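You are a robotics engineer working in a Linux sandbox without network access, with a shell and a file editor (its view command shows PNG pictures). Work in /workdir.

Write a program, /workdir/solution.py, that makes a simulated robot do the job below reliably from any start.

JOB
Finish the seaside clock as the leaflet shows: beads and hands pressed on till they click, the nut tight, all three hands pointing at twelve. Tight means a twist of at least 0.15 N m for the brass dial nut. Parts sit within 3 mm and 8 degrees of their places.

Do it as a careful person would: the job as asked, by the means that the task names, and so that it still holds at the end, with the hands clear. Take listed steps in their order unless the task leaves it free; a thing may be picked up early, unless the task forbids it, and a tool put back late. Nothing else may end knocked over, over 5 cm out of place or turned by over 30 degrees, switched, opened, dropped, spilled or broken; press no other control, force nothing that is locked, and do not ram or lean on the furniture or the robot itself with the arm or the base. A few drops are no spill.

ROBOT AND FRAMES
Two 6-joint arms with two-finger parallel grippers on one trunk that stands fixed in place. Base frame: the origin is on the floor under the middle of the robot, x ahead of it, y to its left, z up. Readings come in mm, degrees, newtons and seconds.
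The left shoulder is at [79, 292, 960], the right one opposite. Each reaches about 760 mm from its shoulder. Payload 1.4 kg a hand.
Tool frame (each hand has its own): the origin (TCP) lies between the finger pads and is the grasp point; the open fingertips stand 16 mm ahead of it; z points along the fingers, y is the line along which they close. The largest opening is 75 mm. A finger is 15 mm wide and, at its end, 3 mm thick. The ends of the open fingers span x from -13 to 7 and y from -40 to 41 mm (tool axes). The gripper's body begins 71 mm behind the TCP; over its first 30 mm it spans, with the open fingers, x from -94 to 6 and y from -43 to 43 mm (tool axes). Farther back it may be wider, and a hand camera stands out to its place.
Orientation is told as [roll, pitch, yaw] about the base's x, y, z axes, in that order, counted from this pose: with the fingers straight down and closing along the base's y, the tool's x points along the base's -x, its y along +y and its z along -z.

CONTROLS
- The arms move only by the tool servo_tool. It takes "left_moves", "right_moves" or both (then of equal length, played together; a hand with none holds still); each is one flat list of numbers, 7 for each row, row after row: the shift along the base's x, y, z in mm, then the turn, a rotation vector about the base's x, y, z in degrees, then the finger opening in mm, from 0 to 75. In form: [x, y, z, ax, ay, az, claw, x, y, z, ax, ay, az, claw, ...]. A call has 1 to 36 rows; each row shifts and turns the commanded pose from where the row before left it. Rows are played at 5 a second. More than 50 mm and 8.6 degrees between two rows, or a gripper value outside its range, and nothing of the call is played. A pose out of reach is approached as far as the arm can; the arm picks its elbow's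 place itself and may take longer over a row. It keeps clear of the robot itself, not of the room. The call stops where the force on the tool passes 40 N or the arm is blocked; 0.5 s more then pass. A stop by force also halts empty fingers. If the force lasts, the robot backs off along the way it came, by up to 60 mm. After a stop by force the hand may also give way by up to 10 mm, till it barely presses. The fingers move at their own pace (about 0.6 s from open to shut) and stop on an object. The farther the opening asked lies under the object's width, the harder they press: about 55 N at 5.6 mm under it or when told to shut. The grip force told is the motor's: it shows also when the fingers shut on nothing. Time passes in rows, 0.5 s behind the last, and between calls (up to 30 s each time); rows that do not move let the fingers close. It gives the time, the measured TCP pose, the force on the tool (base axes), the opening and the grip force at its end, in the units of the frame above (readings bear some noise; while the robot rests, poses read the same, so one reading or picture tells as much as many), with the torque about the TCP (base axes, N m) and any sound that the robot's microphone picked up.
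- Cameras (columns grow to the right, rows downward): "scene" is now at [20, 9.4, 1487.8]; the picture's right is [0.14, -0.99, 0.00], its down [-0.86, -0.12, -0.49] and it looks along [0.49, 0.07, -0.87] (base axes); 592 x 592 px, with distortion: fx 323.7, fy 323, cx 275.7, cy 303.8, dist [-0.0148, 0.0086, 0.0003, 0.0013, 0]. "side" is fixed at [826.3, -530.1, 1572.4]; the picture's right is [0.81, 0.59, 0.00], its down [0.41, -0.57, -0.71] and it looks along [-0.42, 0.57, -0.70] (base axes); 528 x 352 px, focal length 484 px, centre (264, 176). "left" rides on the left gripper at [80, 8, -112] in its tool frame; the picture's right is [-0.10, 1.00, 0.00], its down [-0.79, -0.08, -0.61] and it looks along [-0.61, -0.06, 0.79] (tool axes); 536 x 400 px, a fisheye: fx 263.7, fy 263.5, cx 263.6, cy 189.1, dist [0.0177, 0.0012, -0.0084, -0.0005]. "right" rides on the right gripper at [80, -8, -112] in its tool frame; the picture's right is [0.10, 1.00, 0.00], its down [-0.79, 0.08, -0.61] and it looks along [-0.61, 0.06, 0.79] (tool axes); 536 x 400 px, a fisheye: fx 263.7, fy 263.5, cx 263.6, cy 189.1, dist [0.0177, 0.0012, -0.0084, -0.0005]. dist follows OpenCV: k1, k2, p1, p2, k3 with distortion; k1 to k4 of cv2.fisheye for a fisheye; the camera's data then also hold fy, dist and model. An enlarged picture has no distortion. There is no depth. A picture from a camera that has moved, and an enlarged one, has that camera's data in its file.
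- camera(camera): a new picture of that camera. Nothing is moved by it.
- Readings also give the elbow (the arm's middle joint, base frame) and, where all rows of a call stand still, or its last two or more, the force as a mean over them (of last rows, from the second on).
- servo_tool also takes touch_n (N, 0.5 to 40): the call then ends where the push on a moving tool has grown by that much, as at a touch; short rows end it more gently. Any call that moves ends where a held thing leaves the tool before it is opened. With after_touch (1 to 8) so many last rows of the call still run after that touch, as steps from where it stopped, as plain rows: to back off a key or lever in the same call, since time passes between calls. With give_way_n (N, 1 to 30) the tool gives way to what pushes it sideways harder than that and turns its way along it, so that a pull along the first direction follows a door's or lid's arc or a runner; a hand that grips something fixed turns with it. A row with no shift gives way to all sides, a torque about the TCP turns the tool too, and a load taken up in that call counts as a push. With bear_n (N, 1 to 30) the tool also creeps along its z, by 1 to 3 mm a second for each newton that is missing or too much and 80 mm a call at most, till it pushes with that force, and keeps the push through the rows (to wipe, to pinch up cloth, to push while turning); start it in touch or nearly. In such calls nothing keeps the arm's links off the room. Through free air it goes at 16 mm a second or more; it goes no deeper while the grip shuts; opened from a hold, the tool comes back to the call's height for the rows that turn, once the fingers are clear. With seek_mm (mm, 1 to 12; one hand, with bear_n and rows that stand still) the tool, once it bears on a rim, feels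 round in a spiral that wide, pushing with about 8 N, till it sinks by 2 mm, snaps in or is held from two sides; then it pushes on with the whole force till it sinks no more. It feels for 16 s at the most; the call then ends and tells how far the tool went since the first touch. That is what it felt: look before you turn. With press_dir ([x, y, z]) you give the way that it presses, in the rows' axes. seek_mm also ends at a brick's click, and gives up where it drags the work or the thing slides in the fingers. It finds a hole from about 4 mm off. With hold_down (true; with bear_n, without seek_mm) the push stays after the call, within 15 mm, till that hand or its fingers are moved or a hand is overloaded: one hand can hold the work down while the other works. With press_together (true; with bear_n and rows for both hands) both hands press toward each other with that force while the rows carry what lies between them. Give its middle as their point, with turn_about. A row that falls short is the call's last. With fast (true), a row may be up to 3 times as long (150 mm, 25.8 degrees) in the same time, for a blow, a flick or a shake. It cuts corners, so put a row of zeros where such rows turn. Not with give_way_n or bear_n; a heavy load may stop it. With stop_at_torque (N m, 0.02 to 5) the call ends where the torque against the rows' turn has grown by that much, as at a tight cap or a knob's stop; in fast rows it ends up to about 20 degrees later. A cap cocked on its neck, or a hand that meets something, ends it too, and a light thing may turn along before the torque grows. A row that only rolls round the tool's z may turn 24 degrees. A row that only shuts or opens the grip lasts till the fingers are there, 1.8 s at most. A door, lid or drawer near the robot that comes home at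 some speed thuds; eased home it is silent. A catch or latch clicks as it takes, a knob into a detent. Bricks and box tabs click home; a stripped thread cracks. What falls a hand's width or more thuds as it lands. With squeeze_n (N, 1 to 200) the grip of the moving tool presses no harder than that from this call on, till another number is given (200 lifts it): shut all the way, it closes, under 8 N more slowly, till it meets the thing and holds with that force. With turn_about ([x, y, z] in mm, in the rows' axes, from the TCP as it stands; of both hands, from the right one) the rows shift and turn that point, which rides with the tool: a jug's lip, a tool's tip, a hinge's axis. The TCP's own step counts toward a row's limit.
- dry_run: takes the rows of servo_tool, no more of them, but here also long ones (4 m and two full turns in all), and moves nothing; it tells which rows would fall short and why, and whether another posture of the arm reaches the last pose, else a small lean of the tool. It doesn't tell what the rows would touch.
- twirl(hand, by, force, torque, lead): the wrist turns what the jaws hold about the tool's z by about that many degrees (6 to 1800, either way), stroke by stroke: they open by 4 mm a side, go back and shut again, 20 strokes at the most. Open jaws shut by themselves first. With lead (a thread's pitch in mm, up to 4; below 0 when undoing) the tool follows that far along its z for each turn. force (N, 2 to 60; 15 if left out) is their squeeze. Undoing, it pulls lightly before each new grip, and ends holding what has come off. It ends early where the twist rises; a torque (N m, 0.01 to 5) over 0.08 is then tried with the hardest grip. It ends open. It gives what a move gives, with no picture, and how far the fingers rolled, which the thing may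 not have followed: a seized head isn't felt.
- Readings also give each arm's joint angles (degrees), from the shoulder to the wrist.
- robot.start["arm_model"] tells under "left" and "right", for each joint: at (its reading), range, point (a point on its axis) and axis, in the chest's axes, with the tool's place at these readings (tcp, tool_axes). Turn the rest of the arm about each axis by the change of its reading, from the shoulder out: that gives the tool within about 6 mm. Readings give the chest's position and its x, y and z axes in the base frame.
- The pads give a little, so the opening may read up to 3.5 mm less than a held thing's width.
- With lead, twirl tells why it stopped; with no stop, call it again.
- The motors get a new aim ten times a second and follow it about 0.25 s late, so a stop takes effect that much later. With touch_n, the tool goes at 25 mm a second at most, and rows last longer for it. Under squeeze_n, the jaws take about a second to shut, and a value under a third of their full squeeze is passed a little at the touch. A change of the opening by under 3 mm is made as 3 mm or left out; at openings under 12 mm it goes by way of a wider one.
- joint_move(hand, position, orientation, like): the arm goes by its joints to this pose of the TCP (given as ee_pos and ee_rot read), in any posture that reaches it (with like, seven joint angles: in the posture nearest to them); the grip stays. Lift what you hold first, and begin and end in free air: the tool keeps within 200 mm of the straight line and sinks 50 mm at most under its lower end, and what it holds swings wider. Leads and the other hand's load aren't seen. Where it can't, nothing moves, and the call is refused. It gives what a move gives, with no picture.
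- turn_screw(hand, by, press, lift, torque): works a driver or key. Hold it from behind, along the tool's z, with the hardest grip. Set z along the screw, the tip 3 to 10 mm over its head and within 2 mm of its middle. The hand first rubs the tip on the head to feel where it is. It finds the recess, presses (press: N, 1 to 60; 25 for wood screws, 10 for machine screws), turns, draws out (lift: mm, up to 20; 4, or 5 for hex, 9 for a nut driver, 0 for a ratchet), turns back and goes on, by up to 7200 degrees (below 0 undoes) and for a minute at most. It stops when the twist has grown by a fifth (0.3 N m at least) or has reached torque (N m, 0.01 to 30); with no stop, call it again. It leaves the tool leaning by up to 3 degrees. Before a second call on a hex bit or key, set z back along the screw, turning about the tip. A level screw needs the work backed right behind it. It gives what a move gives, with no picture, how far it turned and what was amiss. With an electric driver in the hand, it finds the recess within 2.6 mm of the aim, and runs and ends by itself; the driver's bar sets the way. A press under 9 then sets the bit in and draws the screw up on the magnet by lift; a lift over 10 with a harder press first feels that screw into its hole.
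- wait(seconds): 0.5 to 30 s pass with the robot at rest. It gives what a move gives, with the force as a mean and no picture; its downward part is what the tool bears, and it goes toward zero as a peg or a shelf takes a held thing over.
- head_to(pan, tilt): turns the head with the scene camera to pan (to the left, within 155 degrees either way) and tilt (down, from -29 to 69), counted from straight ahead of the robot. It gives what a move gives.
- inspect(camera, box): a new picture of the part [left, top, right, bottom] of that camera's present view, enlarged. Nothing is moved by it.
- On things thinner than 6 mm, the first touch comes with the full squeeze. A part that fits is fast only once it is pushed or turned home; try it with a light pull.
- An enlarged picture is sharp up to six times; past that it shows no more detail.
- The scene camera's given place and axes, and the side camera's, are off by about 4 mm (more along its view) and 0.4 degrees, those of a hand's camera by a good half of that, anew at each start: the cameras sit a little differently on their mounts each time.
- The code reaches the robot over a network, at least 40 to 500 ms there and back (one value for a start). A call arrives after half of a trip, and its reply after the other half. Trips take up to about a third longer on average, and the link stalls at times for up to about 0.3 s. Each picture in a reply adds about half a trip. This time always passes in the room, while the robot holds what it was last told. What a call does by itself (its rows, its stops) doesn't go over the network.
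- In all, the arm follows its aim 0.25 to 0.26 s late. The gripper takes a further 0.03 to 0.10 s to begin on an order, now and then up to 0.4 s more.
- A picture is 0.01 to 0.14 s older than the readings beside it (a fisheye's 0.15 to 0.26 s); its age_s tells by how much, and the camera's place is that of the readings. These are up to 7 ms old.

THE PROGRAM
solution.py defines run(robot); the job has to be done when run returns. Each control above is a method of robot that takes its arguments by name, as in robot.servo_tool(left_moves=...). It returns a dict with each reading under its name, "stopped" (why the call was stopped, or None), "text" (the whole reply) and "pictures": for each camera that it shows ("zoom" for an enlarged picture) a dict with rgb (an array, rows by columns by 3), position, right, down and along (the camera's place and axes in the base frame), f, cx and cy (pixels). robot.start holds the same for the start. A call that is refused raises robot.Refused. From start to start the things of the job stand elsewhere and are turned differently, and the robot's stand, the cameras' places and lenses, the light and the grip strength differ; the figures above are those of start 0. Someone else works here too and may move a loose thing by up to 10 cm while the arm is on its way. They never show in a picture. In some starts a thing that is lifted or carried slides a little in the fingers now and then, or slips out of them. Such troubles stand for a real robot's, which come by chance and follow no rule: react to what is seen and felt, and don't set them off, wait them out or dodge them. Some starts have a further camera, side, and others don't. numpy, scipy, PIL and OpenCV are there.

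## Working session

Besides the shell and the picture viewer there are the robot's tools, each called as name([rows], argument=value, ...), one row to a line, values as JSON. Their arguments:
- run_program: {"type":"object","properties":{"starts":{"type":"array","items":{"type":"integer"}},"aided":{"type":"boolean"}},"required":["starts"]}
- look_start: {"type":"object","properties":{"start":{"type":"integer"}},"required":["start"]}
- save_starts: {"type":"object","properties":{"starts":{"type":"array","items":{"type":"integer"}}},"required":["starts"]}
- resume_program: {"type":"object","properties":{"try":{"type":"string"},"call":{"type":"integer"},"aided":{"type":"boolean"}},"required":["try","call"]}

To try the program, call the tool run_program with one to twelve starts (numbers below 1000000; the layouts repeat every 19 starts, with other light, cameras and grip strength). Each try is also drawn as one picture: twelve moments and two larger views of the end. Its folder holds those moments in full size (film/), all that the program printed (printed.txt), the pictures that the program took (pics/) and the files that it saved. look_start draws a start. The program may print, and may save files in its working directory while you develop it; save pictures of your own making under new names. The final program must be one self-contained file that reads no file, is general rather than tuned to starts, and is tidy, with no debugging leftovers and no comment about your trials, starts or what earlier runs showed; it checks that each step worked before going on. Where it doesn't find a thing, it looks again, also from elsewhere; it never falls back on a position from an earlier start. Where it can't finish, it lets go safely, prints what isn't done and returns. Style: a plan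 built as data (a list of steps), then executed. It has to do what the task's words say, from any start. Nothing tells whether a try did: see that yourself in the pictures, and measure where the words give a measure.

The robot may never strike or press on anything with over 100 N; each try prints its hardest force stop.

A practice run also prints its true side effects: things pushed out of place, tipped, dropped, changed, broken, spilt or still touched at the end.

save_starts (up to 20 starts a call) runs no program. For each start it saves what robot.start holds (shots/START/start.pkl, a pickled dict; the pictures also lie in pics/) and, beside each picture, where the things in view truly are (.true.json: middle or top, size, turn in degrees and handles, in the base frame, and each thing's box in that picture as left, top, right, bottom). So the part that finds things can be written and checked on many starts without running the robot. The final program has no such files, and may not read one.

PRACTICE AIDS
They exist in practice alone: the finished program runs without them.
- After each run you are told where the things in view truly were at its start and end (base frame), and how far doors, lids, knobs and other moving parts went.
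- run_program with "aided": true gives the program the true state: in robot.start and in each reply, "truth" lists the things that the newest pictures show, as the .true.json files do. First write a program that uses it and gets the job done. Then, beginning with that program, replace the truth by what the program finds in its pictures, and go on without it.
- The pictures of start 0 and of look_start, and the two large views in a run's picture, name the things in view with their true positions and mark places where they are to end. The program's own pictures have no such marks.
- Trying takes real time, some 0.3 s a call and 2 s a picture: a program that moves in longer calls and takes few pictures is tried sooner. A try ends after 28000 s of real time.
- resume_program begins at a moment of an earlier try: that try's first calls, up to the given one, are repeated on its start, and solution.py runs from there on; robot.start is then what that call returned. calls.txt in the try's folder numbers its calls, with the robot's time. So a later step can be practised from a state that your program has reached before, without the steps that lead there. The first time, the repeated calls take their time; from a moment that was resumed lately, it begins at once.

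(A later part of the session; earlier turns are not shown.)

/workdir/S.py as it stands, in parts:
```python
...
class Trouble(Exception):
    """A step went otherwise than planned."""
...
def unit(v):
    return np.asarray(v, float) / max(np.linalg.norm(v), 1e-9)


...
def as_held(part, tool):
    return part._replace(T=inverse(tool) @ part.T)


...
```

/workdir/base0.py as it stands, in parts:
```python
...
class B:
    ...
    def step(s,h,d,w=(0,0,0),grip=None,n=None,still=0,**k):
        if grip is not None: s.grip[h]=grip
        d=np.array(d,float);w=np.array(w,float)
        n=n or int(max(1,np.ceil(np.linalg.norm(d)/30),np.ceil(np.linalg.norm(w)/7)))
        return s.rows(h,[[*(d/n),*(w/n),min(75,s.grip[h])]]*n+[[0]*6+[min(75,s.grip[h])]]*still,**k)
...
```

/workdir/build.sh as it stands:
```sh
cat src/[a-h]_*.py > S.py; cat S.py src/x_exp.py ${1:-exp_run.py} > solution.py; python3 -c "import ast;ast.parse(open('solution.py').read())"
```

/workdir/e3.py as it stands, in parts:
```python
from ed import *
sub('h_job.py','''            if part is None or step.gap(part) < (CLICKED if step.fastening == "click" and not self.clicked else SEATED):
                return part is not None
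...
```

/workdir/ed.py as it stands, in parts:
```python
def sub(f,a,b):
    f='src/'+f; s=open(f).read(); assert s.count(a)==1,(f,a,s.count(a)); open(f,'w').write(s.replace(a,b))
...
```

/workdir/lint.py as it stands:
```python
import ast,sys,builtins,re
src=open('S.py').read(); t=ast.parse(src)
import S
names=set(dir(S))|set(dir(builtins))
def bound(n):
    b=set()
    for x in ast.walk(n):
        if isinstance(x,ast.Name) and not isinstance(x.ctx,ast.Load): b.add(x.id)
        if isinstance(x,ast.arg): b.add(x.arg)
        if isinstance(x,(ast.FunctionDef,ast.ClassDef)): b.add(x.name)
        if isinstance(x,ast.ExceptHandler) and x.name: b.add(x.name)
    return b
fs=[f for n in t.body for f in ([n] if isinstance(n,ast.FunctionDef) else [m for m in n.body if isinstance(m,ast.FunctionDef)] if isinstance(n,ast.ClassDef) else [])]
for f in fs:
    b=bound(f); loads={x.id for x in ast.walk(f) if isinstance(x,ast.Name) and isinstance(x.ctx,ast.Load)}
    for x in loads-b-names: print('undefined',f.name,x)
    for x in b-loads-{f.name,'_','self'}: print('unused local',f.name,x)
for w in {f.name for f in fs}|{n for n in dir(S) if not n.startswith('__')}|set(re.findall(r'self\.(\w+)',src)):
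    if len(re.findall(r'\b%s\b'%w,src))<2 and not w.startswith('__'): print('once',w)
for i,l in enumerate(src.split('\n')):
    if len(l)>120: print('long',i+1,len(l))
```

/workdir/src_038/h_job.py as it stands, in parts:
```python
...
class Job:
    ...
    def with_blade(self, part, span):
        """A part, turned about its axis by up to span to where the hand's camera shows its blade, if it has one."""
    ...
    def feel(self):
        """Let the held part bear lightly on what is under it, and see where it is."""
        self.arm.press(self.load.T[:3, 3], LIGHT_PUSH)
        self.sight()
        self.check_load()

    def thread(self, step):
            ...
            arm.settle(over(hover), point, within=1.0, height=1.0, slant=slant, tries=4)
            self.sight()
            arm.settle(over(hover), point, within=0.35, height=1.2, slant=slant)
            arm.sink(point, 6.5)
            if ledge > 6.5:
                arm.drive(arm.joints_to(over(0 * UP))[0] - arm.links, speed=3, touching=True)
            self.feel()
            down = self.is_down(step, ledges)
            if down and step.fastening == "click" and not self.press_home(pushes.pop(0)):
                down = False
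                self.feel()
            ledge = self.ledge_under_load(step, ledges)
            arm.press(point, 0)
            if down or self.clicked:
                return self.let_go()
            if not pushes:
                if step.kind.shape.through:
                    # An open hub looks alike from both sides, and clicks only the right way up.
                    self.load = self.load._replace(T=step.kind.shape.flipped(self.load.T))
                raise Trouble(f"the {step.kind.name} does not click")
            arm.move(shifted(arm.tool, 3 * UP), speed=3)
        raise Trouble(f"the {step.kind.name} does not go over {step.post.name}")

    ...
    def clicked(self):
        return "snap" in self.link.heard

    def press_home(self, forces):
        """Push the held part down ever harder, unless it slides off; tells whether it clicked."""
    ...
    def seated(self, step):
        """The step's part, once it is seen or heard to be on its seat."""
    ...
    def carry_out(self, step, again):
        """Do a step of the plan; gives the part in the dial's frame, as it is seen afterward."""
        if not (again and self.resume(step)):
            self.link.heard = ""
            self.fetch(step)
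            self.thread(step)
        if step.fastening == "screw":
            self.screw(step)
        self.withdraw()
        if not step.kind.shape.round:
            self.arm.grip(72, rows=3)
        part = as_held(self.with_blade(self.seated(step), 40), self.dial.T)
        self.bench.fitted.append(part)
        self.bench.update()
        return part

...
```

```bash
cd /workdir && grep -h HEARD runs/0[23]*/log.txt | sed 's/^ *//' | sort | uniq -c; python3 v.py s=300 038_start161 202 209 211 218 220 226 228 255; cat src/d_parts.py
```

```text
      1 HEARD pop
    573 HEARD snap


# ------------------------------------------------------------------- parts

Kind = namedtuple("Kind", "name shape colour flower")
Part = namedtuple("Part", "kind T score")

BEAD = Shape(8.96, 8.65, 3.0, through=False, seam=5.3, dome=2.4)
RED = Kind("red bead", BEAD, (195, 48, 48), (225, 220, 210))
YELLOW = Kind("yellow bead", BEAD, (215, 180, 45), (215, 110, 42))
PINK = Kind("pink bead", BEAD, (215, 125, 165), (110, 60, 150))
WHITE = Kind("white bead", BEAD, (220, 218, 214), (75, 110, 200))
COLLAR = Kind("collar", Shape(16.9, 6.0, 4.7), (220, 218, 214), None)
NUT = Kind("nut", Shape(12.03, 8.0, 4.3), (175, 138, 60), None)
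HOUR = Kind("hour hand", Shape(7.33, 5.8, 3.5, blade=[(7, 3.1), (32, 4.45), (46.3, 0.5)]), (52, 51, 53), None)
MINUTE = Kind("minute hand", Shape(6.87, 5.8, 2.5, blade=[(7, 2.35), (45, 3.35), (66, 0.5)]), (52, 51, 53), None)
SECOND = Kind("second hand", Shape(6.48, 6.9, 1.7, through=False, seam=3.9, chamfer=0.9,
                                   blade=[(6, 0.9), (46, 1.3), (67.5, 0.5)]), (185, 42, 42), None)
KINDS = (RED, YELLOW, PINK, WHITE, COLLAR, NUT, HOUR, MINUTE, SECOND)

LEANING = [turn(level(heading) * lean) for lean, headings in (
    (25, range(0, 360, 45)), (52, range(0, 360, 24)), (90, range(0, 180, 10))) for heading in headings]
WARMTH = unit([1, 0, -1])
SURE, LIKELY, SHOWS = 0.55, 0.33, 0.22
FLAT = 12.0


def middle_of(part):
    return apply(part.T, part.kind.shape.middle)


def lean_of(part):
    return angle_between(part.T[:3, 2], UP)


def lies_flat(part):
    return not FLAT < lean_of(part) < 180 - FLAT


def alike(part, other):
    """Whether two parts lie the same way."""
    axes = (2,) if part.kind.shape.round else (0, 2)
    return lies_flat(part) == lies_flat(other) and all(angle_between(part.T[:3, k], other.T[:3, k]) < 20 for k in axes)


def likeness(rgb, colour, light):
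    """How well pixels agree with a colour, in light, shade or sheen: from 0 to 1."""
    logs, own = np.log(rgb + 4.0), np.log(np.array(colour) + 4.0)
    hues, hue = logs - logs.mean(-1, keepdims=True), own - own.mean()
    rest = hues - np.clip(hues @ hue / (hue @ hue), 0.55, 1.3)[..., None] * hue
    rest -= np.clip(rest @ WARMTH, -0.05, 0.1)[..., None] * WARMTH
    alike = np.exp(-0.5 * np.sum(rest ** 2, -1) / 0.17 ** 2)
    shade = (rgb.max(-1) / light) / (max(colour) / 200.0)
    return np.where(rgb.min(-1) > 245, 0.6, alike * (shade > 0.3) * np.where(shade < 2.6, 1.0, 0.4))


def colour_score(view, kind, T):
    scores, face_up = [], kind.flower and (view.eye - T[:3, 3]) @ T[:3, 2] > 0
    colours = kind.colour, kind.colour, kind.flower if face_up else kind.colour
    for points, colour in zip(kind.shape.marks(T, view.eye), colours):
        if len(points):
            scores.append(likeness(view.sample(points[None])[0], colour, view.light).mean())
    return float(np.mean(scores))


def at_height(T, local, eye, z):
    """T, moved along the line of sight till its local point has this height."""
    point = apply(T, local)
    return shifted(T, (point - eye) * (z - point[2]) / (point[2] - eye[2]))


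def nearest_along_sight(T, eye, guess, doubt):
    """T, moved along the line of sight to where it strays least from a guess."""
    ray = unit(T[:3, 3] - eye)
    miss, along = np.array([T[:3, 3] - guess[:3, 3], ray]) / np.diag(doubt)[:3]
    return shifted(T, -ray * (miss @ along) / (along @ along))


class Finder:
    """Tells which parts an enlarged picture shows, and how they lie on the ground under them."""

    def __init__(self, view, point, ground, density=3, expected_axis=UP):
        self.view, self.point, self.ground, self.expected_axis = view, point, ground, expected_axis
        self.edges = Edges(view, point, density)

    def _rest(self, shape, T):
        for _ in range(2):
            hull = apply(T, shape.hull)
            foot = hull[hull[:, 2] < hull[:, 2].min() + 2.5].mean(0)
            T = at_height(T, shape.middle, self.view.eye, self.ground(foot) + shape.drop(T[:3, :3]))
        return T

    def _spun(self, shape, T):
        """A hub's pose, turned to where a strip in the colour of its face stands out from the ground on both sides."""
        def tones(points):
            return np.sqrt(self.view.sample(points) + 8.0)

        ways, x = circle(360)[:, None], np.linspace(shape.radius + 3, 40, 16)[:, None]
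        line = ways * x + UP * shape.BLADE_Z
        aside = np.cross(UP, ways) * (np.interp(x, *shape.blade.T[:2]) + 1.8)
        strip, left, right = (tones(apply(T, line + side * aside)) for side in (0, 1, -1))
        face = np.median(tones(np.vstack(shape.marks(T, self.view.eye))[None]), 1)
        contrast = np.sqrt(np.maximum(np.sum((left - strip) * (right - strip), -1), 0))
        score = contrast * self.view.inside(self.view.project(apply(T, line))) / (
            contrast + 2 + np.linalg.norm(strip - face, axis=-1))
        return T @ pose([0, 0, 0], turn([0, 0, np.argmax(ndimage.gaussian_filter1d(score.sum(1), 2, mode="wrap"))]))

    def _plausibility(self, shape, T):
        """A round part leans only at an edge, a blade's tip rests on the ground, and a blind hole is underneath."""
        if shape.round:
            leans, round_it = 0.3 < abs(T[2, 2]) < 0.93, apply(T, shape.middle) + (shape.radius + 8) * circle(6)
            return 0.75 if leans and len({self.ground(point) for point in round_it}) == 1 else 1.0
        tip = apply(T, shape.blade[-1])
        rise = tip[2] - shape.BLADE_Z - apply(T, shape.hub.hull)[:, 2].min()
        rise = min(abs(rise), abs(rise + self.ground(T[:3, 3]) - self.ground(tip)))
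        if shape.through:
            return np.interp(rise, [2, 4.5], [1.0, 0.6]) * (0.8 if self.expected_axis @ T[:3, 2] < -0.5 else 1.0)
        from_above = (self.view.eye - T[:3, 3]) @ T[:3, 2] > 0
        spots = apply(T, np.stack([0.4 * circle(6), 3.5 * circle(6)]) + UP * shape.height * from_above)
        middle, round_it = self.view.sample(spots).max(-1).mean(1)
        return np.interp(rise, [10, 30], [1.0, 0.6]) * (0.7 if from_above == (middle < 0.7 * round_it) else 1.0)

    def _readings(self, shape, T, kinds):
        """Every way to take a round outline: as each kind, either way up."""
        for S in (T, shape.flipped(T)):
            if shape.reversible and S[2, 2] < 0:
                continue
            S = self._rest(shape.hub, S)
            if max(colour_score(self.view, kind, S) for kind in kinds) < 0.25:
                continue
            S = self.edges.refine(shape, S if shape.round else self._spun(shape, S), np.diag([3, 3, 3, 8, 8, 8]),
                                  (1.0, 0.7, 0.5, 0.35))
            if shape.reversible and S[2, 2] < 0:
                S = shape.flipped(S)
            outline = self.edges.score(shape, S) * self._plausibility(shape, S)
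            for kind in kinds:
                yield Part(kind, S, outline * min(1.0, 0.1 + colour_score(self.view, kind, S)))

    def _outline(self, shape, kinds, point, axes, reach):
        """Where an outline with these axes shows best: its score, how well its colours suit the kinds, its pose."""
        score, T = self.edges.search(shape.hub, self._rest(shape.hub, pinned(point, shape.middle, axes)), reach)
        colours = (colour_score(self.view, kind, S) for kind in kinds for S in (T, shape.flipped(T)))
        return score, max(colours) if score > 0.2 else 0.0, T

    def recognise(self, point, kinds, reach, leaning=False, least=LIKELY):
        """The likeliest part within reach of a point, or None."""
        parts = []
        for shape in dict.fromkeys(kind.shape for kind in kinds):
            akin = [kind for kind in kinds if kind.shape is shape]
            found = [self._outline(shape, akin, point, axes, reach) for axes in [np.eye(3)] + LEANING * leaning]
            for score, _, T in found[:1] + sorted(found[1:], key=lambda entry: -entry[0] * (0.3 + entry[1]))[:3]:
                if score > 0.2:
                    parts += self._readings(shape, T, akin)
        return max((part for part in parts if part.score > least), key=lambda part: part.score, default=None)

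    def _blobs(self, radius):
        """Spots that differ from what is round them, each with the kinds whose colour it has."""
        span = np.arange(-radius - 25, radius + 25.1)
        grid = level_grid(self.point[0] + span, self.point[1] + span, self.point[2])
        rgb = self.view.sample(grid)
        light = np.percentile(rgb.max(-1), 70)
        odd = np.abs(blur(rgb, 0.8) - cv2.medianBlur(rgb, 61)).max(-1) / light
        mass = blur(np.minimum(odd, 0.2), 4)
        peaks = (mass == ndimage.maximum_filter(mass, 15)) & (mass > 0.05)
        for i, j in np.argwhere(peaks & self.view.inside(self.view.project(grid), 8)):
            near = np.s_[max(i - 12, 0):i + 13, max(j - 12, 0):j + 13]
            pixels = rgb[near][odd[near] > 0.04]
            yield grid[i, j], [kind for kind in KINDS if likeness(pixels, kind.colour, light).sum() > 25]

    def everything(self, radius, leaning=()):
        """All parts in the picture; those of the given kinds also where they do not lie flat."""
        parts = []
        for point, kinds in self._blobs(radius):
            if any(part.score > SURE and level_distance(middle_of(part), point) < part.kind.shape.radius + 5
                   for part in parts):
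                continue
            flat, odd = self.recognise(point, kinds, 13), [kind for kind in kinds if kind in leaning]
            tipped = self.recognise(point, odd, 9, True) if flat is None or flat.score < SURE else None
            parts += [part for part in (flat, tipped) if part]
        return parts


def distinct(parts):
    """Of parts that lie in one place, the first."""
    kept = []
    for part in parts:
        if all(level_distance(middle_of(part), middle_of(other))
               > 0.7 * (part.kind.shape.radius + other.kind.shape.radius) for other in kept):
            kept.append(part)
    return kept
```

View /workdir/pics/g.png

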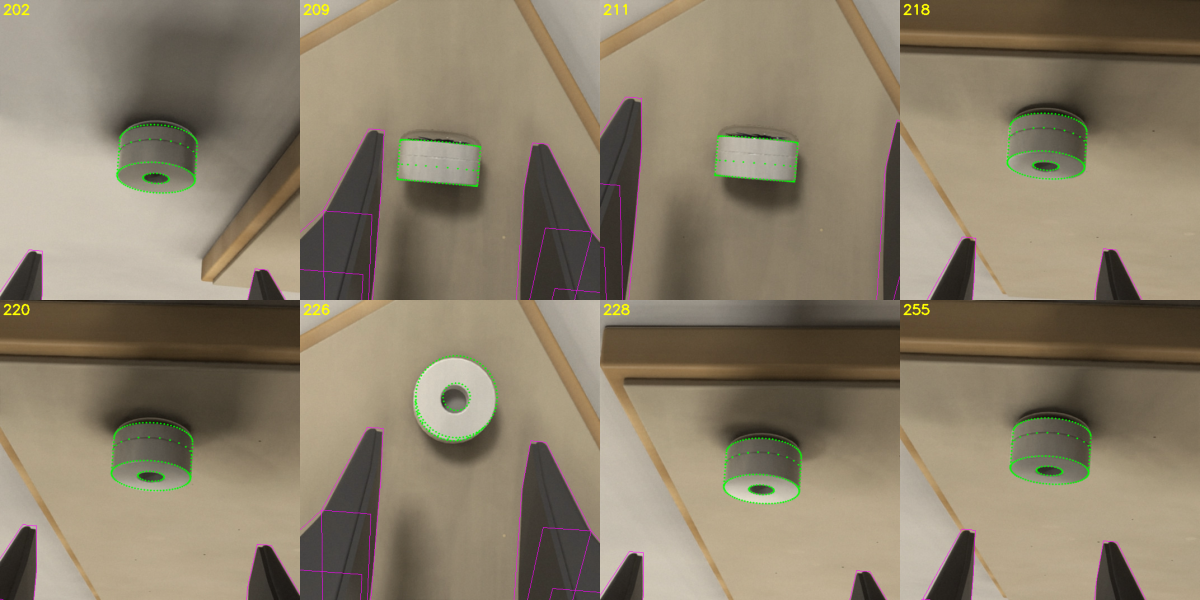

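```bash
cd /workdir && sed -n 1,75p src/c_edges.py; cat reg.py; cat v.py | head -30
```

```text
# ------------------------------------------------------------------- edges

class Shape:
    """A round part in its own frame: origin in the middle of its underside, z up its axis, x along its blade."""

    BLADE_Z = 1.0

    def __init__(self, radius, height, bore=0.0, through=True, seam=0.0, chamfer=0.0, dome=0.0, blade=()):
        self.radius, self.height, self.bore, self.through = radius, height, bore, through
        self.seam, self.chamfer, self.middle = seam, chamfer, UP * height / 2
        self.blade = np.array([(*corner, self.BLADE_Z) for corner in blade]).reshape(-1, 3)
        self.round, self.reversible = not blade, through and not blade
        self.hub = self if self.round else Shape(radius, height, bore, through, seam, chamfer)
        rim = circle(12) * radius
        self.hull = np.vstack([rim, rim + UP * height, 0.6 * rim + UP * (height + dome), self.blade])

    def flipped(self, T):
        """The pose that fills the same space the other way up."""
        return T @ pose(2 * self.middle, turn([180, 0, 0]))

    def drop(self, axes):
        """How far the lowest point lies under the middle."""
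        return -((self.hull - self.middle) @ axes[2]).min()

    def marks(self, T, eye):
        """Points that an eye sees: on the wall, on the face's rim and nearer its middle."""
        e, ring = unit(apply(inverse(T), eye)), circle(20)
        wall = ring[ring @ e > 0.2] * self.radius
        face, z = ring[:len(ring) * (abs(e[2]) > 0.2)], UP * self.height * (e[2] > 0)
        groups = (np.vstack([wall + 0.6 * self.middle, wall + 1.4 * self.middle]),
                  face * 0.87 * self.radius + z, face * max(0.47 * self.radius, self.bore + 1.1) + z)
        return [apply(T, points) for points in groups]

    def edges(self, T, eye, count=48):
        """Points on the edges that an eye sees, and the edges' directions there."""
        e = apply(inverse(T), eye)
        ring = circle(count)
        around = np.cross(UP, ring)
        facing, sparse = ring @ e > self.radius, np.arange(count) % 3 == 0
        above, below = e[2] > self.height, e[2] < 0
        circles = [(self.radius, 0.0, facing | below),
                   (self.radius, self.height - self.chamfer, facing | above),
                   (self.radius - self.chamfer, self.height, np.full(count, above and self.chamfer > 0)),
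                   (self.radius, self.seam, facing & sparse & (self.seam > 0)),
                   (self.bore, 0.0, sparse & (below and self.bore > 0)),
                   (self.bore, self.height, sparse & (above and self.bore > 0 and self.through))]
        points = [ring[seen] * radius + z * UP for radius, z, seen in circles]
        ways = [around[seen] for _, _, seen in circles]
        off_axis = np.hypot(e[0], e[1])
        if off_axis > self.radius:
            spread = np.degrees(np.arccos(self.radius / off_axis))
            steps = int(count / 6 * self.height / self.radius * off_axis / np.linalg.norm(e))
            for side in (-1, 1):
                rise = (np.arange(steps) + 0.5)[:, None] / max(steps, 1) * self.height * UP
                points.append(level(heading_of(e) + side * spread) * self.radius + rise)
                ways.append(np.tile(UP, (steps, 1)))
        for side in (-1, 1):
            corners = self.blade * [1, side, 1]
            for a, b in zip(corners, corners[1:]):
                line = np.linspace(a, b, int(np.linalg.norm(b - a) / 2.5) + 3)[1:-1]
                on_top = line + (e - line) * (self.height - self.BLADE_Z) / max(e[2] - self.BLADE_Z, 1.0)
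                line = line[np.hypot(on_top[:, 0], on_top[:, 1]) > self.radius + 0.5]
                points.append(line)
                ways.append(np.tile(unit(b - a), (len(line), 1)))
        return apply(T, np.concatenate(points)), np.concatenate(ways) @ T[:3, :3].T


class Edges:
    """The colour edges of an enlarged picture, scaled to a given number of pixels for each mm at a point."""

    def __init__(self, view, point, density):
        self.view = view
        self.scale = min(1.0, density * np.linalg.norm(point - view.eye) / view.f[0])
"""survey + examine regression"""
from dev import *
from S import *
import re,sys,time
from multiprocessing import Pool
def bench_of(e):
    d=Dial.__new__(Dial); d.T=e['dial']; b=Bench(d,[0,0]); b.frame=e['frame']; b.update(); return b
def ps(p): return 'None' if p is None else '%s%.2f%s'%(p.kind.name[0],p.score,'' if lean_of(p)<10 else '/%d'%lean_of(p))
def survey(d):
    L=runlog(d); T=[e for e in L if e['tag']=='tile'][:10]
    if not T or 'frame' not in T[0]: return d+' no tiles'
    b=bench_of(T[0]); lay=int(d.split('start')[1])%19; t0=time.process_time()
    b.note([p for e in T for p in Finder(e['v'],e['P'],b.ground).everything(125,LEAN)],T[0]['v'].eye)
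    c,a=board(lay); M=pose([*c,0],turn([0,0,a]))@inverse(b.frame); left=list(b.loose); miss=[]; sc=[]
    for t in things(lay):
        k=[k for k in KINDS[:6] if k.name.split()[0] in t['name'].split() and ('bead' in k.name)==('bead' in t['name'])]
        if not k: continue
        m=[i for i,p in enumerate(left) if level_distance(apply(M,middle_of(p)),np.array(t['centre']))<12 and p.kind is k[0] and abs(lean_of(p)-t['tilt'])<25]
        if m: sc.append(left.pop(m[0]).score)
        else: miss.append('%s/%d'%(k[0].name,t['tilt']))
    return '%s L%d %.0fs min %.2f miss %s other %s'%(d,lay,time.process_time()-t0,min(sc),miss,[ps(p) for p in left])
def exam(d):
    L=runlog(d); out=[]
    for l in open(f'runs/{d}/log.txt'):
        m=re.match(r' *examine (\d+) ',l)
        if not m: continue
        e=L[int(m[1])]
        if 'frame' not in e: continue
        j=Job.__new__(Job); j.bench=bench_of(e); p=Part(kind_of(e['kind']),e['T0'],0)
        s=j.identify(p,e['v']); was=None if l.strip().endswith('None') else Part(p.kind,e['T'],0)
        same=s is not None and was is not None and s.kind is was.kind and alike(s,was)
        out.append(ps(s) if same else '[%s:%s was %s]'%(m[1],ps(s),ps(was)))
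    return d+' '+' '.join(out)
LEAN=KINDS if 'lean' in sys.argv[1] else ()
if __name__=='__main__':
    ds=[os.path.basename(x) for a in sys.argv[2:] for x in sorted(glob.glob('runs/'+a+'*'))]
    cv2.setNumThreads(0)
    for r in Pool(2).imap(exam if sys.argv[1]=='exam' else survey,ds): print(r,flush=True)
from dev import *
import sys
ims=[]; size=330; cols=4
for a in sys.argv[1:]:
    if a.startswith('s='): size=int(a[2:]); cols=1400//size
    elif '_' in a: L=runlog(a)
    else:
        raw=a.endswith('r'); e=L[int(a.rstrip('r'))]; v=e['v']
        im=overlay(v,kind_of(e['kind']).shape,e['T']) if 'kind' in e and not raw else v.rgb.copy()
        if not raw:
            for o in v.blinds: cv2.polylines(im,[cv2.convexHull(np.rint(o).astype(np.int32))],True,(255,0,255),1)
        cv2.putText(im,a,(5,25),0,.8,(255,255,0),2); ims.append(im)
grid(ims,'pics/g.png',min(cols,len(ims)),size)
```

```bash
cd /workdir && cat > e1.py <<'E'
from ed import *
f='d_parts.py'
sub(f,'''        """A round part leans only at an edge, a blade's tip rests on the ground, and a blind hole is underneath."""
        if shape.round:
''','''        """A round part leans only at an edge, a blade's tip rests on the ground, and a blind hole is underneath.

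        Where its two ends look alike, a part is taken to lie the way it is expected to.
        """
        reversed_ = self.expected_axis @ T[:3, 2] < -0.5
        if shape.round:
            if reversed_ and not shape.through and abs(unit(self.view.eye - T[:3, 3]) @ T[:3, 2]) < 0.28:
                return 0.6
''')
sub(f,"(0.8 if self.expected_axis @ T[:3, 2] < -0.5 else 1.0)","(0.8 if reversed_ else 1.0)")
f='h_job.py'
sub(f,'''        return "snap" in self.link.heard
''','''        """Whether the step's part has snapped home and not popped off again."""
        return self.link.heard.rfind("snap") > self.link.heard.rfind("pop")
''')
sub(f,'''            if down and step.fastening == "click" and not self.press_home(pushes.pop(0)):
                down = False
                self.feel()
''','''            if down and step.fastening == "click" and not self.press_home(pushes.pop(0)):
                self.feel()
''')
sub(f,"            if down or self.clicked:\n","            if self.clicked or down and step.fastening != \"click\":\n")
sub(f,'''        part = as_held(self.with_blade(self.seated(step), 40), self.dial.T)
''','''        if "pop" in self.link.heard and not self.clicked:
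            self.link.heard = ""
            raise Trouble(f"the {step.kind.name} has come loose again")
        part = as_held(self.with_blade(self.seated(step), 40), self.dial.T)
''')
E
PYTHONPATH=. python3 e1.py && sh build.sh && python3 lint.py && python3 reg.py exam 038 031 | sed 's/ [a-z]0\.[0-9]*\b\([^/]\|$\)/\1/g; s/ [a-z]0\.[0-9]*\b\([^/]\|$\)/\1/g' | cut -c1-600
```

```text
once run
038_start158 y0.76 p0.77 w0.81 n0.65
038_start160 [62:None was None]71/17859/8869/87 [93:None was None] p0.79 w0.51 c0.92 s0.66
038_start161 y0.78 [80:None was None] p0.70 w0.5462/179 [209:w0.63/87 was00/92]63/9038/17842/17696/16941/17996/16940/179 [246:w0.64/88 was00/91]66/9149/17845/178 [263:w0.52/87 was00/92]67/91 [271:w0.29 was00/179]40/179 [279:w0.60/88 was00/91]64/91 [288:w0.34 was00/179]45/178 [296:w0.60/87 was00/92]68/9146/17738/179 [312:w0.64/88 was00/91] [314:w0.56/91 was00/88]59/87 n0.68
038_start16267/17959/8873/87 y0.7975/43 p0.81 w0.84 n0.70
038_start164 [28:None was None]68/17948/8887/87 y0.73 p0.59 w0.62 h0.78
038_start165 y0.59 p0.55 p0.49 w0.49 n0.68
038_start169 y0.79 y0.71 [105:None was None] p0.46 w0.47 n0.70
038_start170 y0.74 y0.66 p0.73 w0.77 w0.58 m0.72
038_start171 y0.61 p0.54 w0.45/177 [194:w0.61/88 was00/92]57/9153/17742/176 [210:w0.54/87 was00/92]59/9053/17641/177 [231:w0.53/89 was00/90] [233:w0.62/90 was00/89]35/70 n0.57
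038_start173 y0.79 p0.8192/17749/17958/179 [164:p0.48/87 was00/92]47/9264/179 [174:None was None]65/178 [185:p0.48/88 was00/90]42/9261/179 [195:None was None]62/178 [203:p0.36/178 was00/87]72/88 w0.83 n0.55
038_start1748385/12 [92:y0.62/90 was00/88] [94:y0.55/90 was00/89] [96:y0.49/90 was00/88] [98:y0.58/90 was00/89] [100:y0.48/92 was00/88] [102:y0.53/90 was00/89] [104:y0.55/89 was00/90]56/9055/8974/86 p0.8182/17353/17953/17961/8675/87 w0.80 w0.7352/51 m0.74
038_start176 y0.59 p0.41 [161:None was None]62/17875/8736/69 [206:None was None] h0.71
031_start134 y0.63 p0.64 w0.68 n0.66
031_start135 y0.75 p0.80 [135:None was None]92/17950/17955/17958/8770/87 w0.85 n0.56
031_start136 [64:None was None] [65:y0.48/90 was00/89] [67:y0.53/89 was00/90]55/88 [80:y0.42/86 was00/93]79/86 y0.83 p0.59/1788181/17259/17958/17958/8880/87 w0.81 w0.7052/52 m0.79
031_start137 y0.82 p0.58 p0.50 w0.85 w0.42 m0.71
031_start138 [63:None was None] p0.64 w0.7354/17877/8863/87 n0.55 s0.74
031_start140 y0.67 p0.82 p0.57 w0.61 m0.76 s0.65
031_start144 [42:None was None] p0.78 p0.79 w0.48/11 c0.79 s0.74
031_start147 y0.77 p0.80 p0.55 [263:None was None] h0.73
031_start148 y0.85 p0.81 w0.46 w0.51 m0.71
031_start149 y0.81 p0.88/18 p0.74 w0.81 n0.63
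031_start1558281/11 [66:None was None]54/90 [117:None was None]22/86 [135:y0.52/91 was00/88] [137:w0.36/83 was00/89] [143:y0.49/85 was00/93]84/88 p0.60/1717983/17551/17957/17946/8658/87 w0.48 w0.59 w0.5746/1758/4459/26
031_start157 [54:None was None] p0.68 w0.7856/17970/8867/86 n0.67
```

```bash
cd /workdir && cat src/g_plan.py src/f_bench.py
```

```text
# ------------------------------------------------------------------ grasps

Way = namedtuple("Way", "cost arm grip goal")
NO_WAY = Way(np.inf, None, None, None)
TILTS = range(-36, 45, 4)
FINGER_ROOM = 12.0


def cheapest(ways):
    return min(ways, key=lambda way: way.cost, default=NO_WAY)


def as_held(part, tool):
    return part._replace(T=inverse(tool) @ part.T)


def behind(part, pull):
    return middle_of(part) - (part.kind.shape.radius + 5) * unit(pull)


class Grip(namedtuple("Grip", "heading tilt pinch", defaults=[None])):
    """How the fingers meet a part. In a tight place they pinch it with their corners, from deep (0) to barely (1)."""

    @property
    def axes(self):
        return attitude(self.heading, self.tilt)

    @property
    def point(self):
        """The point of the fingers' ends that goes beside the part's middle."""
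        return np.array([np.clip(1 + self.tilt / 7.5, -3, 5) if self.pinch is None else -4, 0, 16])

    def is_full(self, part):
        return self.pinch is None and lies_flat(part)

    def width(self, part):
        return np.ptp(apply(part.T, part.kind.shape.hub.hull) @ self.axes[:, 1])

    def on(self, part):
        """The tool's pose on a part."""
        shape, axes, point = part.kind.shape.hub, self.axes, self.point
        by_faces = abs(axes[:, 1] @ part.T[:3, 2]) > 0.7
        highest = shape.radius / 2 if by_faces else abs(part.T[2, 2]) * shape.height / 2 - 2.3
        over_blade = not part.kind.shape.round and abs(axes[:, 1] @ part.T[:3, 0]) > 0.8
        tips = np.interp(max(self.pinch or 0, 0.7 * over_blade), [0, 1], [-0.45 * shape.drop(part.T[:3, :3]), highest])
        return pinned(middle_of(part) + UP * (tips - ((FINGER_END - point) @ axes[2]).min()), point, axes)


class Rake(namedtuple("Rake", "heading tilt pull floor")):
    """How the tips of the shut fingers come down on the floor behind a part, to draw it along by the given pull."""

    @property
    def point(self):
        return FINGER_END[np.argmin(FINGER_END[:-1] @ attitude(0, self.tilt)[2])] * [min(abs(self.tilt) / 8, 1), 1, 1]

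    def on(self, part):
        spot = np.r_[behind(part, self.pull)[:2], self.floor + 3]
        return pinned(spot, self.point, attitude(self.heading, self.tilt))


@lru_cache
def tool_outline(width):
    """Points on the tool, both open and shut on this width, and the room that each of them needs."""
    fingers = [point for z in (15.3, 13, 10, 6, 0, -8, -16, -27, -45, -71) for side in (-1, 1)
               for opening in (width, width + FINGER_ROOM) for point in finger_cut(z, side, opening, 4)]
    body = [(x, y, z) for x in (-94, -44, 6) for y in (-80, 0, 80) for z in (-75, -110)]
    camera = np.vstack([circle(8), circle(8)[:, [0, 2, 1]]]) * 22 + [80, 0, -112]
    wrist = np.vstack([circle(6) * 40 + [-44, 0, z] for z in (-170, -250)])
    points = np.vstack([fingers, body, camera, wrist])
    return points, np.interp(points[:, 2], [-71, 5], [6.0, 0.5])


def strain(arm, bench, T, width, target=None):
    """What speaks against a tool pose; infinite where it is out of reach or the tool would touch something."""
    if joints_for(arm.hand, T)[1] < -15:
        return np.inf
    cost = ((tool_tilt(T) - 12) / 20) ** 2
    for goal in (aloft(T), T):
        q, spare = arm.joints_to(goal, 1)
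        room = min((q - JOINT_LOW).min(), (JOINT_HIGH - q).min())
        if spare < 3 or room < 3:
            return np.inf
        cost += (16 / spare) ** 2 + (5 / room) ** 2 + (q[5] / 90) ** 2 + (q[4] / 40) ** 2
    points, needs = tool_outline(round(width))
    gap = np.min([bench.clearance(apply(T, points), apply(T, [0, 0, 16]) if target is None else target),
                  clearance(bench.base, apply(T, points)),
                  clearance(ROBOT_BASE, apply(forward(arm.hand, q), points))] / needs)
    cost += sum(30 * np.exp(-np.sum((difference(T, old) / [20, 20, 60, 8, 8, 8]) ** 2)) for old in arm.failed_poses)
    return cost + 3 / gap ** 2 if gap > 1 else np.inf


def headings_for(arm, point, step=15):
    return radial(arm.hand, point)[0] + step * np.arange(-(105 // step), 105 // step + 1)


def grip_headings(arm, part, tilt):
    """The headings in which the fingers can close on a part, each with what speaks against it."""
    if not part.kind.shape.round:
        offsets = [offset for offset in (0, -5, 5, -10, 10, -20, 20, -32, 32, -45, 45)
                   if abs(offset) <= max(20 + tilt, 20) and abs(part.T[2, 1]) < 0.25]
        return [(heading_of(part.T[:3, 0]) + side + offset, min((offset / 4) ** 2, 6 + abs(offset) / 9) + side / 180)
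                for side in (0, 180) for offset in offsets + [70, 90, 110] * (lean_of(part) < FLAT)]
    if lies_flat(part):
        return [(heading, 0.0) for heading in headings_for(arm, middle_of(part))]
    sides = (0, 180, 90, 270) if abs(lean_of(part) - 90) < FLAT else (0, 180)
    return [(heading_of(part.T[:3, 2]) + side + offset, (offset / 6) ** 2)
            for side in sides for offset in (-20, -10, 0, 10, 20)]


def ways_to_take(arm, bench, part, pinch=None):
    """The grips in which an arm can take a part; of those that hold it alike, only the best."""
    ways = []
    for tilt in TILTS:
        grips = [(Grip(heading, tilt, pinch), cost) for heading, cost in grip_headings(arm, part, tilt)]
        found = [Way(cost + strain(arm, bench, grip.on(part), grip.width(part)), arm, grip, None)
                 for grip, cost in grips]
        ways += [cheapest(found)] if part.kind.shape.round and lies_flat(part) else found
    return [way for way in ways if way.cost < np.inf]


def way_to_reach(arms, bench, part):
    """The best grip on a part that is in its place on the dial."""
    way = cheapest(way for arm in arms for way in ways_to_take(arm, bench, part))
    if way.cost == np.inf:
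        raise Trouble(f"the place of the {part.kind.name} is out of reach")
    return way


def way_to_seat(arm, bench, load, step):
    """The best way to put a held part on its post; the goal is the part's pose in the dial's frame.

    A blade has to show between the fingers, for a hand cannot be turned once it has clicked.
    """
    seat = bench.dial.T @ step.pose
    spins = [0.0] if abs(load.T[1, 0]) < 0.3 else []
    if load.kind.shape.round:
        spins = headings_for(arm, seat[:3, 3]) - tool_heading(arm.hand, seat @ inverse(load.T))
    ways = []
    for spin in spins:
        goal = step.pose @ pose([0, 0, 0], turn([0, 0, spin]))
        T = shifted(bench.dial.T @ goal @ inverse(load.T), 3 * UP)
        ways.append(Way(strain(arm, bench, T, 2 * load.kind.shape.radius), arm, None, goal))
    return cheapest(ways)


def awkwardness(part):
    """What speaks against letting go of a part as it is held. A hand set on the tip of its blade tips over."""
    lean = lean_of(part)
    halfway = 32 + (lean - 90) ** 2 / 20 if part.kind.shape.round else np.interp(lean, [60, 82, 90], [15, 35, 99])
    return min((lean / 8) ** 2, halfway, 60 + ((180 - lean) / 8) ** 2)


def resting(load, axes, spot):
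    """The tool's pose with these axes at which its load, or else the fingers, just reach down to a spot."""
    T = pinned(spot, middle_of(load), axes)
    lowest = min(apply(T @ load.T, load.kind.shape.hull)[:, 2].min(), apply(T, FINGER_END)[:, 2].min() - 1.5)
    return shifted(T, UP * (spot[2] - lowest))


def rest_tilts(load):
    """The tilts of the tool at which a held part can be let go, each after what speaks against it; best first."""
    tilts = TILTS if load.kind.shape.round else range(-60, 65, 4)
    return sorted((awkwardness(load._replace(T=pose(UP, attitude(0, tilt)) @ load.T)), tilt) for tilt in tilts)


def way_to_rest(arm, bench, load, taker):
    """How and at which free spot an arm had best put its load down for the taker."""
    def bother(spot):
        return (sum(((radial(one.hand, spot)[1] - 330) / 60) ** 2 for one in (arm, taker))
                + (max(340 - spot[0], 0) / 40) ** 2 + level_distance(spot, arm.tool[:3, 3]) / 200)

    def hindrance(T):
        """A blade needs room too, and had best point as it will on the dial."""
        if shape.round:
            return 0.0
        room = bench.room(np.linspace(*apply(T, shape.blade[[0, -1]]), 8), bench.dial.centre).min()
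        return (wrap(heading_of(T[:, 0]) - bench.dial.heading) / 50) ** 2 + (25 / max(room, 1)) ** 4

    shape, spots, best = load.kind.shape, [], NO_WAY
    for spot in sorted(bench.free_spots(shape.radius + (18 if shape.round else 30)), key=bother):
        if len(spots) < 6 and all(level_distance(spot, other) > 40 for other in spots):
            spots.append(spot)
    for (cost, tilt), spot in itertools.product(rest_tilts(load), spots):
        cost += bother(spot)
        for heading in headings_for(arm, spot, 21) if cost < best.cost else ():
            T = resting(load, attitude(heading, tilt), spot)
            total = cost + hindrance(T @ load.T) + strain(arm, bench, T, 2 * shape.radius)
            best = cheapest([best, Way(total, arm, Grip(heading, tilt), spot)])
    return best


def way_to_fetch(arms, bench, part, step, relay_cost):
    """How to take a part, and the arm that is to have it next. A way with no goal means: lay it down better first."""
    ideal = way_to_reach(arms, bench, part._replace(T=bench.dial.T @ step.pose))
    for pinch in (None, 0, 0.5, 1):
        takes = sorted((way for arm in arms for way in ways_to_take(arm, bench, part, pinch)), key=lambda way: way.cost)
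        if takes:
            break
    if not takes:
        return NO_WAY, None
    direct = NO_WAY
    for take in takes if lean_of(part) < FLAT and pinch is None else ():
        if take.cost + ideal.cost < direct.cost:
            seating = way_to_seat(take.arm, bench, as_held(part, take.grip.on(part)), step)
            direct = cheapest([direct, take._replace(cost=take.cost + seating.cost, goal=seating.goal)])
    if direct.cost < takes[0].cost + ideal.cost + relay_cost:
        return direct, direct.arm
    way = cheapest(take._replace(cost=take.cost + rest_tilts(as_held(part, take.grip.on(part)))[0][0])
                   for take in takes)
    return way, ideal.arm if lean_of(part) < FLAT else way.arm


def way_to_drag(arms, bench, part):
    """How to draw a part into the open, so that it comes to lie flat; never toward the table's edge."""
    def promise(pull):
        return (bench.room(middle + np.outer([0.15, 0.4, 0.8], pull), middle).mean() + 0.4 * pull @ downhill
                + 0.3 * min(middle[0] + pull[0], 260))

    middle, downhill, ways = middle_of(part), part.T[:3, 2] * np.sign(part.T[2, 2] - 0.2), []
    pulls = [pull for pull in 32 * circle(18) if bench.inland(middle + pull) > min(bench.inland(middle), 25)]
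    for rank, pull in enumerate(sorted(pulls, key=promise, reverse=True)[:5]):
        for arm, side, tilt in itertools.product(arms, (60, 90, 120, 180, 240, 270, 300), TILTS):
            rake = Rake(heading_of(pull) + side, tilt, pull, bench.ground(behind(part, pull)))
            cost = rank + 2 * level(side)[0] ** 2 + strain(arm, bench, rake.on(part), 0, middle)
            ways.append(Way(cost, arm, rake, None))
    return cheapest(ways)


def widest_stroke(arms, bench, part):
    """The grip from which a seated part can be turned farthest clockwise; the goal is that angle."""
    ways = []
    for arm, tilt in itertools.product(arms, range(0, 41, 5)):
        outward, half = radial(arm.hand, middle_of(part))[0], 0
        while half < 80 and all(strain(arm, bench, Grip(outward + side * (half + 10), tilt).on(part),
                                       2 * part.kind.shape.radius) < 4.5 for side in (-1, 1)):
            half += 10
        if half:
            ways.append(Way(tilt - half, arm, Grip(outward + half, tilt), 2 * half))
    if not ways:
        raise Trouble(f"the {part.kind.name} is out of reach")
    return cheapest(ways)


# -------------------------------------------------------------------- plan

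Post = namedtuple("Post", "name foot ledges")
ARBOR = Post("the arbor", np.zeros(3), (30.8, 27.3, 21.0, 14.0))
PINS = {hour: Post(f"the pin at {hour}", pin_foot(hour), (PIN_HEIGHT,)) for hour in range(1, 13)}
POSTS = (ARBOR, *PINS.values())


class Step(namedtuple("Step", "kind post seat fastening")):
    """A part goes over a post till its underside is at the height of its seat, and is then made fast."""

    @property
    def pose(self):
        return pose(self.post.foot + UP * self.seat)

    def gap(self, part):
        """How far a part is above the seat."""
        return part.T[2, 3] - DIAL_Z - self.seat

    def __str__(self):
        return f"the {self.kind.name} on {self.post.name}"


PLAN = [
    Step(RED, PINS[12], 0.0, "click"),
    *(Step(YELLOW, PINS[hour], 0.0, "click") for hour in (3, 6, 9)),
    *(Step(PINK, PINS[hour], 0.0, "click") for hour in (1, 5, 7, 11)),
    *(Step(WHITE, PINS[hour], 0.0, "click") for hour in (2, 4, 8, 10)),
    Step(COLLAR, ARBOR, 0.0, None),
    Step(NUT, ARBOR, 10.5, "screw"),
    Step(HOUR, ARBOR, 15.0, "click"),
    Step(MINUTE, ARBOR, 21.3, "click"),
    Step(SECOND, ARBOR, 27.5, "click"),
]


# ------------------------------------------------------------------- bench

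def block(x0, x1, y0, y1, top):
    return (x0 + x1) / 2, (y0 + y1) / 2, (x1 - x0) / 2, (y1 - y0) / 2, 0.0, top


def disc(centre, radius, top):
    return centre[0], centre[1], 0.0, 0.0, radius, top


def beside(solids, points):
    """Level distance of each point from each block or disc; below zero inside it."""
    over = np.abs(np.asarray(points)[..., None, :2] - solids[:, :2]) - solids[:, 2:4]
    return np.linalg.norm(np.maximum(over, 0), axis=-1) + np.minimum(over.max(-1), 0) - solids[:, 4]


def clearance(solids, points):
    """How far points are from the nearest solid, which is taken to be a little wider than it is."""
    return np.hypot(np.maximum(beside(solids, points) - 2, 0), np.maximum(points[:, 2:] - solids[:, 5], 0)).min(1)


# The work place, in the frame of the dial as it first stands: table, board, the collar's stand and the hands' rails.
SURFACES = np.array([block(-225, 160, -595, 595, 740), block(-175, 125, -340, 340, 751), disc((-106, 272), 10, 758)]
                    + [block(-24, 62, y - 4.5, y + 4.5, 759) for y in (166, 231, 296)])
# The leaflet, the shelf and the wall.
FURNITURE = np.array([block(165, 400, -200, 200, 1050), block(-900, 900, -900, -600, 1500),
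                      block(-900, 900, 640, 900, 1500)])
ROBOT_BASE = np.array([block(-300, 165, -420, 420, 862)] + [disc(foot, 58, 1020) for foot in SHOULDER.values()])


class Bench:
    """What stands and lies round the dial. The scene camera's error shifts it all against the robot's base."""

    def __init__(self, dial, shift):
        self.dial, self.frame = dial, shifted(dial.T, -DIAL_Z * UP)
        self.base = ROBOT_BASE + [*shift[:2], 0, 0, 0, 0]
        self.loose, self.fitted, self.empty_spots = [], [], []
        self.update()

    def local(self, points):
        return apply(inverse(self.frame), points)

    def fitted_parts(self):
        return [part._replace(T=self.dial.T @ part.T) for part in self.fitted]

    def update(self):
        """Gather the solids anew."""
        self.surfaces = np.vstack([SURFACES, disc(self.local(self.dial.centre), DIAL_RADIUS, DIAL_Z)])
        things = [disc(self.local(apply(self.dial.T, post.foot)), 3, DIAL_Z + post.ledges[0]) for post in POSTS]
        for part in self.loose + self.fitted_parts():
            shape, T = part.kind.shape, inverse(self.frame) @ part.T
            things.append(disc(apply(T, shape.middle), shape.radius, apply(T, shape.hub.hull)[:, 2].max()))
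        self.things = np.array(things)

    def ground(self, point):
        """The height of the surface under a point."""
        return self.surfaces[beside(self.surfaces, self.local(point)) < 4, 5].max(initial=SURFACES[0, 5])

    def rested(self, part, eye):
        """A sighted part, moved along the line of sight onto the likeliest surface, and levelled if it lies flat."""
        shape, axes, middle = part.kind.shape, part.T[:3, :3], middle_of(part)
        if lies_flat(part):
            axes = swing(axes[:, 2], UP * np.sign(axes[2, 2])) @ axes
        drop, choices = shape.hub.drop(axes), []
        for top in {self.ground(point) for point in [middle, *(middle + 14 * circle(8))]}:
            T = at_height(pinned(middle, shape.middle, axes), shape.middle, eye, top + drop)
            outside = beside(self.surfaces, self.local(apply(T, shape.middle)))
            astray = max(outside[self.surfaces[:, 5] == top].min(), -outside[self.surfaces[:, 5] > top].min(initial=0))
            choices.append((abs(top + drop - middle[2]) + max(astray - 2, 0) * lies_flat(part), T))
        return part._replace(T=min(choices, key=lambda choice: choice[0])[1])

    def _others(self, target):
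        return self.things[level_distance(self.things[:, :3], self.local(target)) > 7]

    def clearance(self, points, target):
        """How far points are from everything but the things at the target."""
        return clearance(np.vstack([self.surfaces, FURNITURE, self._others(target)]), self.local(points))

    def past_base(self, point, eye):
        """Whether a line of sight keeps well clear of the robot's base."""
        return clearance(self.base, np.linspace(point, eye, 80)).min() > 5

    def in_sight(self, point, eye):
        """Whether neither the robot's base nor an edge hides a part at this point."""
        line = self.local(np.linspace(point, eye, 80)[5:])
        return self.past_base(point, eye) and clearance(self.surfaces, line).min() > 0

    def room(self, points, target):
        """Level distance of points from the nearest edge or thing, but for the things at the target."""
        return np.abs(beside(np.vstack([self.surfaces, self._others(target)]), self.local(points))).min(-1)

    def inland(self, point):
        """How far inside the table's edge a point is."""
        return -beside(SURFACES[:1], self.local(point))[0]

    def free_spots(self, room):
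        """Places on the board or table with so much level, free room round them."""
        spots = apply(self.frame, level_grid(np.arange(-140, 111, 25), np.arange(-475, 476, 25), 0).reshape(-1, 3))
        spots = [np.r_[spot[:2], self.ground(spot)] for spot in spots[self.room(spots, self.dial.centre) > room]]
        return [spot for spot in spots if spot[2] < DIAL_Z]

    def note(self, parts, eye, sure=False):
        """Take in sighted parts; sure sightings replace what was thought to lie there."""
        def credible(part):
            misses = sum(level_distance(middle_of(part), spot) < 10 for spot in self.empty_spots)
            return self.inland(middle_of(part)) > 0 and (sure or misses < (3 if part.score > SURE else 1))

        parts = [self.rested(part, eye) for part in sorted(parts, key=lambda part: -part.score) if credible(part)]
        ranked = parts + self.loose if sure else sorted(parts + self.loose, key=lambda part: -part.score)
        self.loose = [part for part in distinct(ranked)
                      if all(level_distance(middle_of(part), middle_of(other)) > other.kind.shape.radius + 3
                             for other in self.fitted_parts())]
        self.update()

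    def forget(self, part):
        self.loose = [other for other in self.loose if level_distance(middle_of(other), middle_of(part)) > 6]
        self.update()

    def dismiss(self, part):
        """Forget a part, and pay no heed to what seems to lie there till it is seen from close by."""
        self.empty_spots.append(middle_of(part))
        self.forget(part)
```

```bash
cd /workdir && sh build.sh && python3 lint.py && rm -rf src_039 && cp -r src src_039 && awk 'length>120' S.py | head; python3 -c "print([(s,s%19) for s in (191,194,197,201,204,205,206,190,192,193,195,199)])"; grep -n -A32 'def thread' S.py | tail -18; grep -n -A22 'down = self.is_down' S.py
```

```text
once run
[(191, 1), (194, 4), (197, 7), (201, 11), (204, 14), (205, 15), (206, 16), (190, 0), (192, 2), (193, 3), (195, 5), (199, 9)]
1919-        fits = shows and way_to_seat(arm, self.bench, self.load, step).cost < np.inf
1920-        for nudge in NUDGES:
1921-            if not fits or strain(arm, self.bench, over(4 * UP), 2 * step.kind.shape.radius) > way.cost + 12:
1922-                raise Trouble(f"the {step.kind.name} has shifted in the fingers")
1923-            point = self.load.T[:3, 3]
1924-            slant = arm.sinking(point)[0]
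1925-            hover = UP * ledge - 2.5 * slant + turn([0, 0, tool_heading(arm.hand, arm.tool)]) @ [*nudge, 0]
1926-            arm.settle(over(hover), point, within=1.0, height=1.0, slant=slant, tries=4)
1927-            self.sight()
1928-            arm.settle(over(hover), point, within=0.35, height=1.2, slant=slant)
1929-            arm.sink(point, 6.5)
1930-            if ledge > 6.5:
1931-                arm.drive(arm.joints_to(over(0 * UP))[0] - arm.links, speed=3, touching=True)
1932-            self.feel()
1933-            down = self.is_down(step, ledges)
1934-            if down and step.fastening == "click" and not self.press_home(pushes.pop(0)):
1935-                self.feel()
1936-            ledge = self.ledge_under_load(step, ledges)
1933:            down = self.is_down(step, ledges)
1934-            if down and step.fastening == "click" and not self.press_home(pushes.pop(0)):
1935-                self.feel()
1936-            ledge = self.ledge_under_load(step, ledges)
1937-            arm.press(point, 0)
1938-            if self.clicked or down and step.fastening != "click":
1939-                return self.let_go()
1940-            if not pushes:
1941-                if step.kind.shape.through:
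1942-                    # An open hub looks alike from both sides, and clicks only the right way up.
1943-                    self.load = self.load._replace(T=step.kind.shape.flipped(self.load.T))
1944-                raise Trouble(f"the {step.kind.name} does not click")
1945-            arm.move(shifted(arm.tool, 3 * UP), speed=3)
1946-        raise Trouble(f"the {step.kind.name} does not go over {step.post.name}")
1947-
1948-    # Making fast
1949-
1950-    @property
1951-    def clicked(self):
1952-        """Whether the step's part has snapped home and not popped off again."""
1953-        return self.link.heard.rfind("snap") > self.link.heard.rfind("pop")
1954-
1955-    def press_home(self, forces):
```

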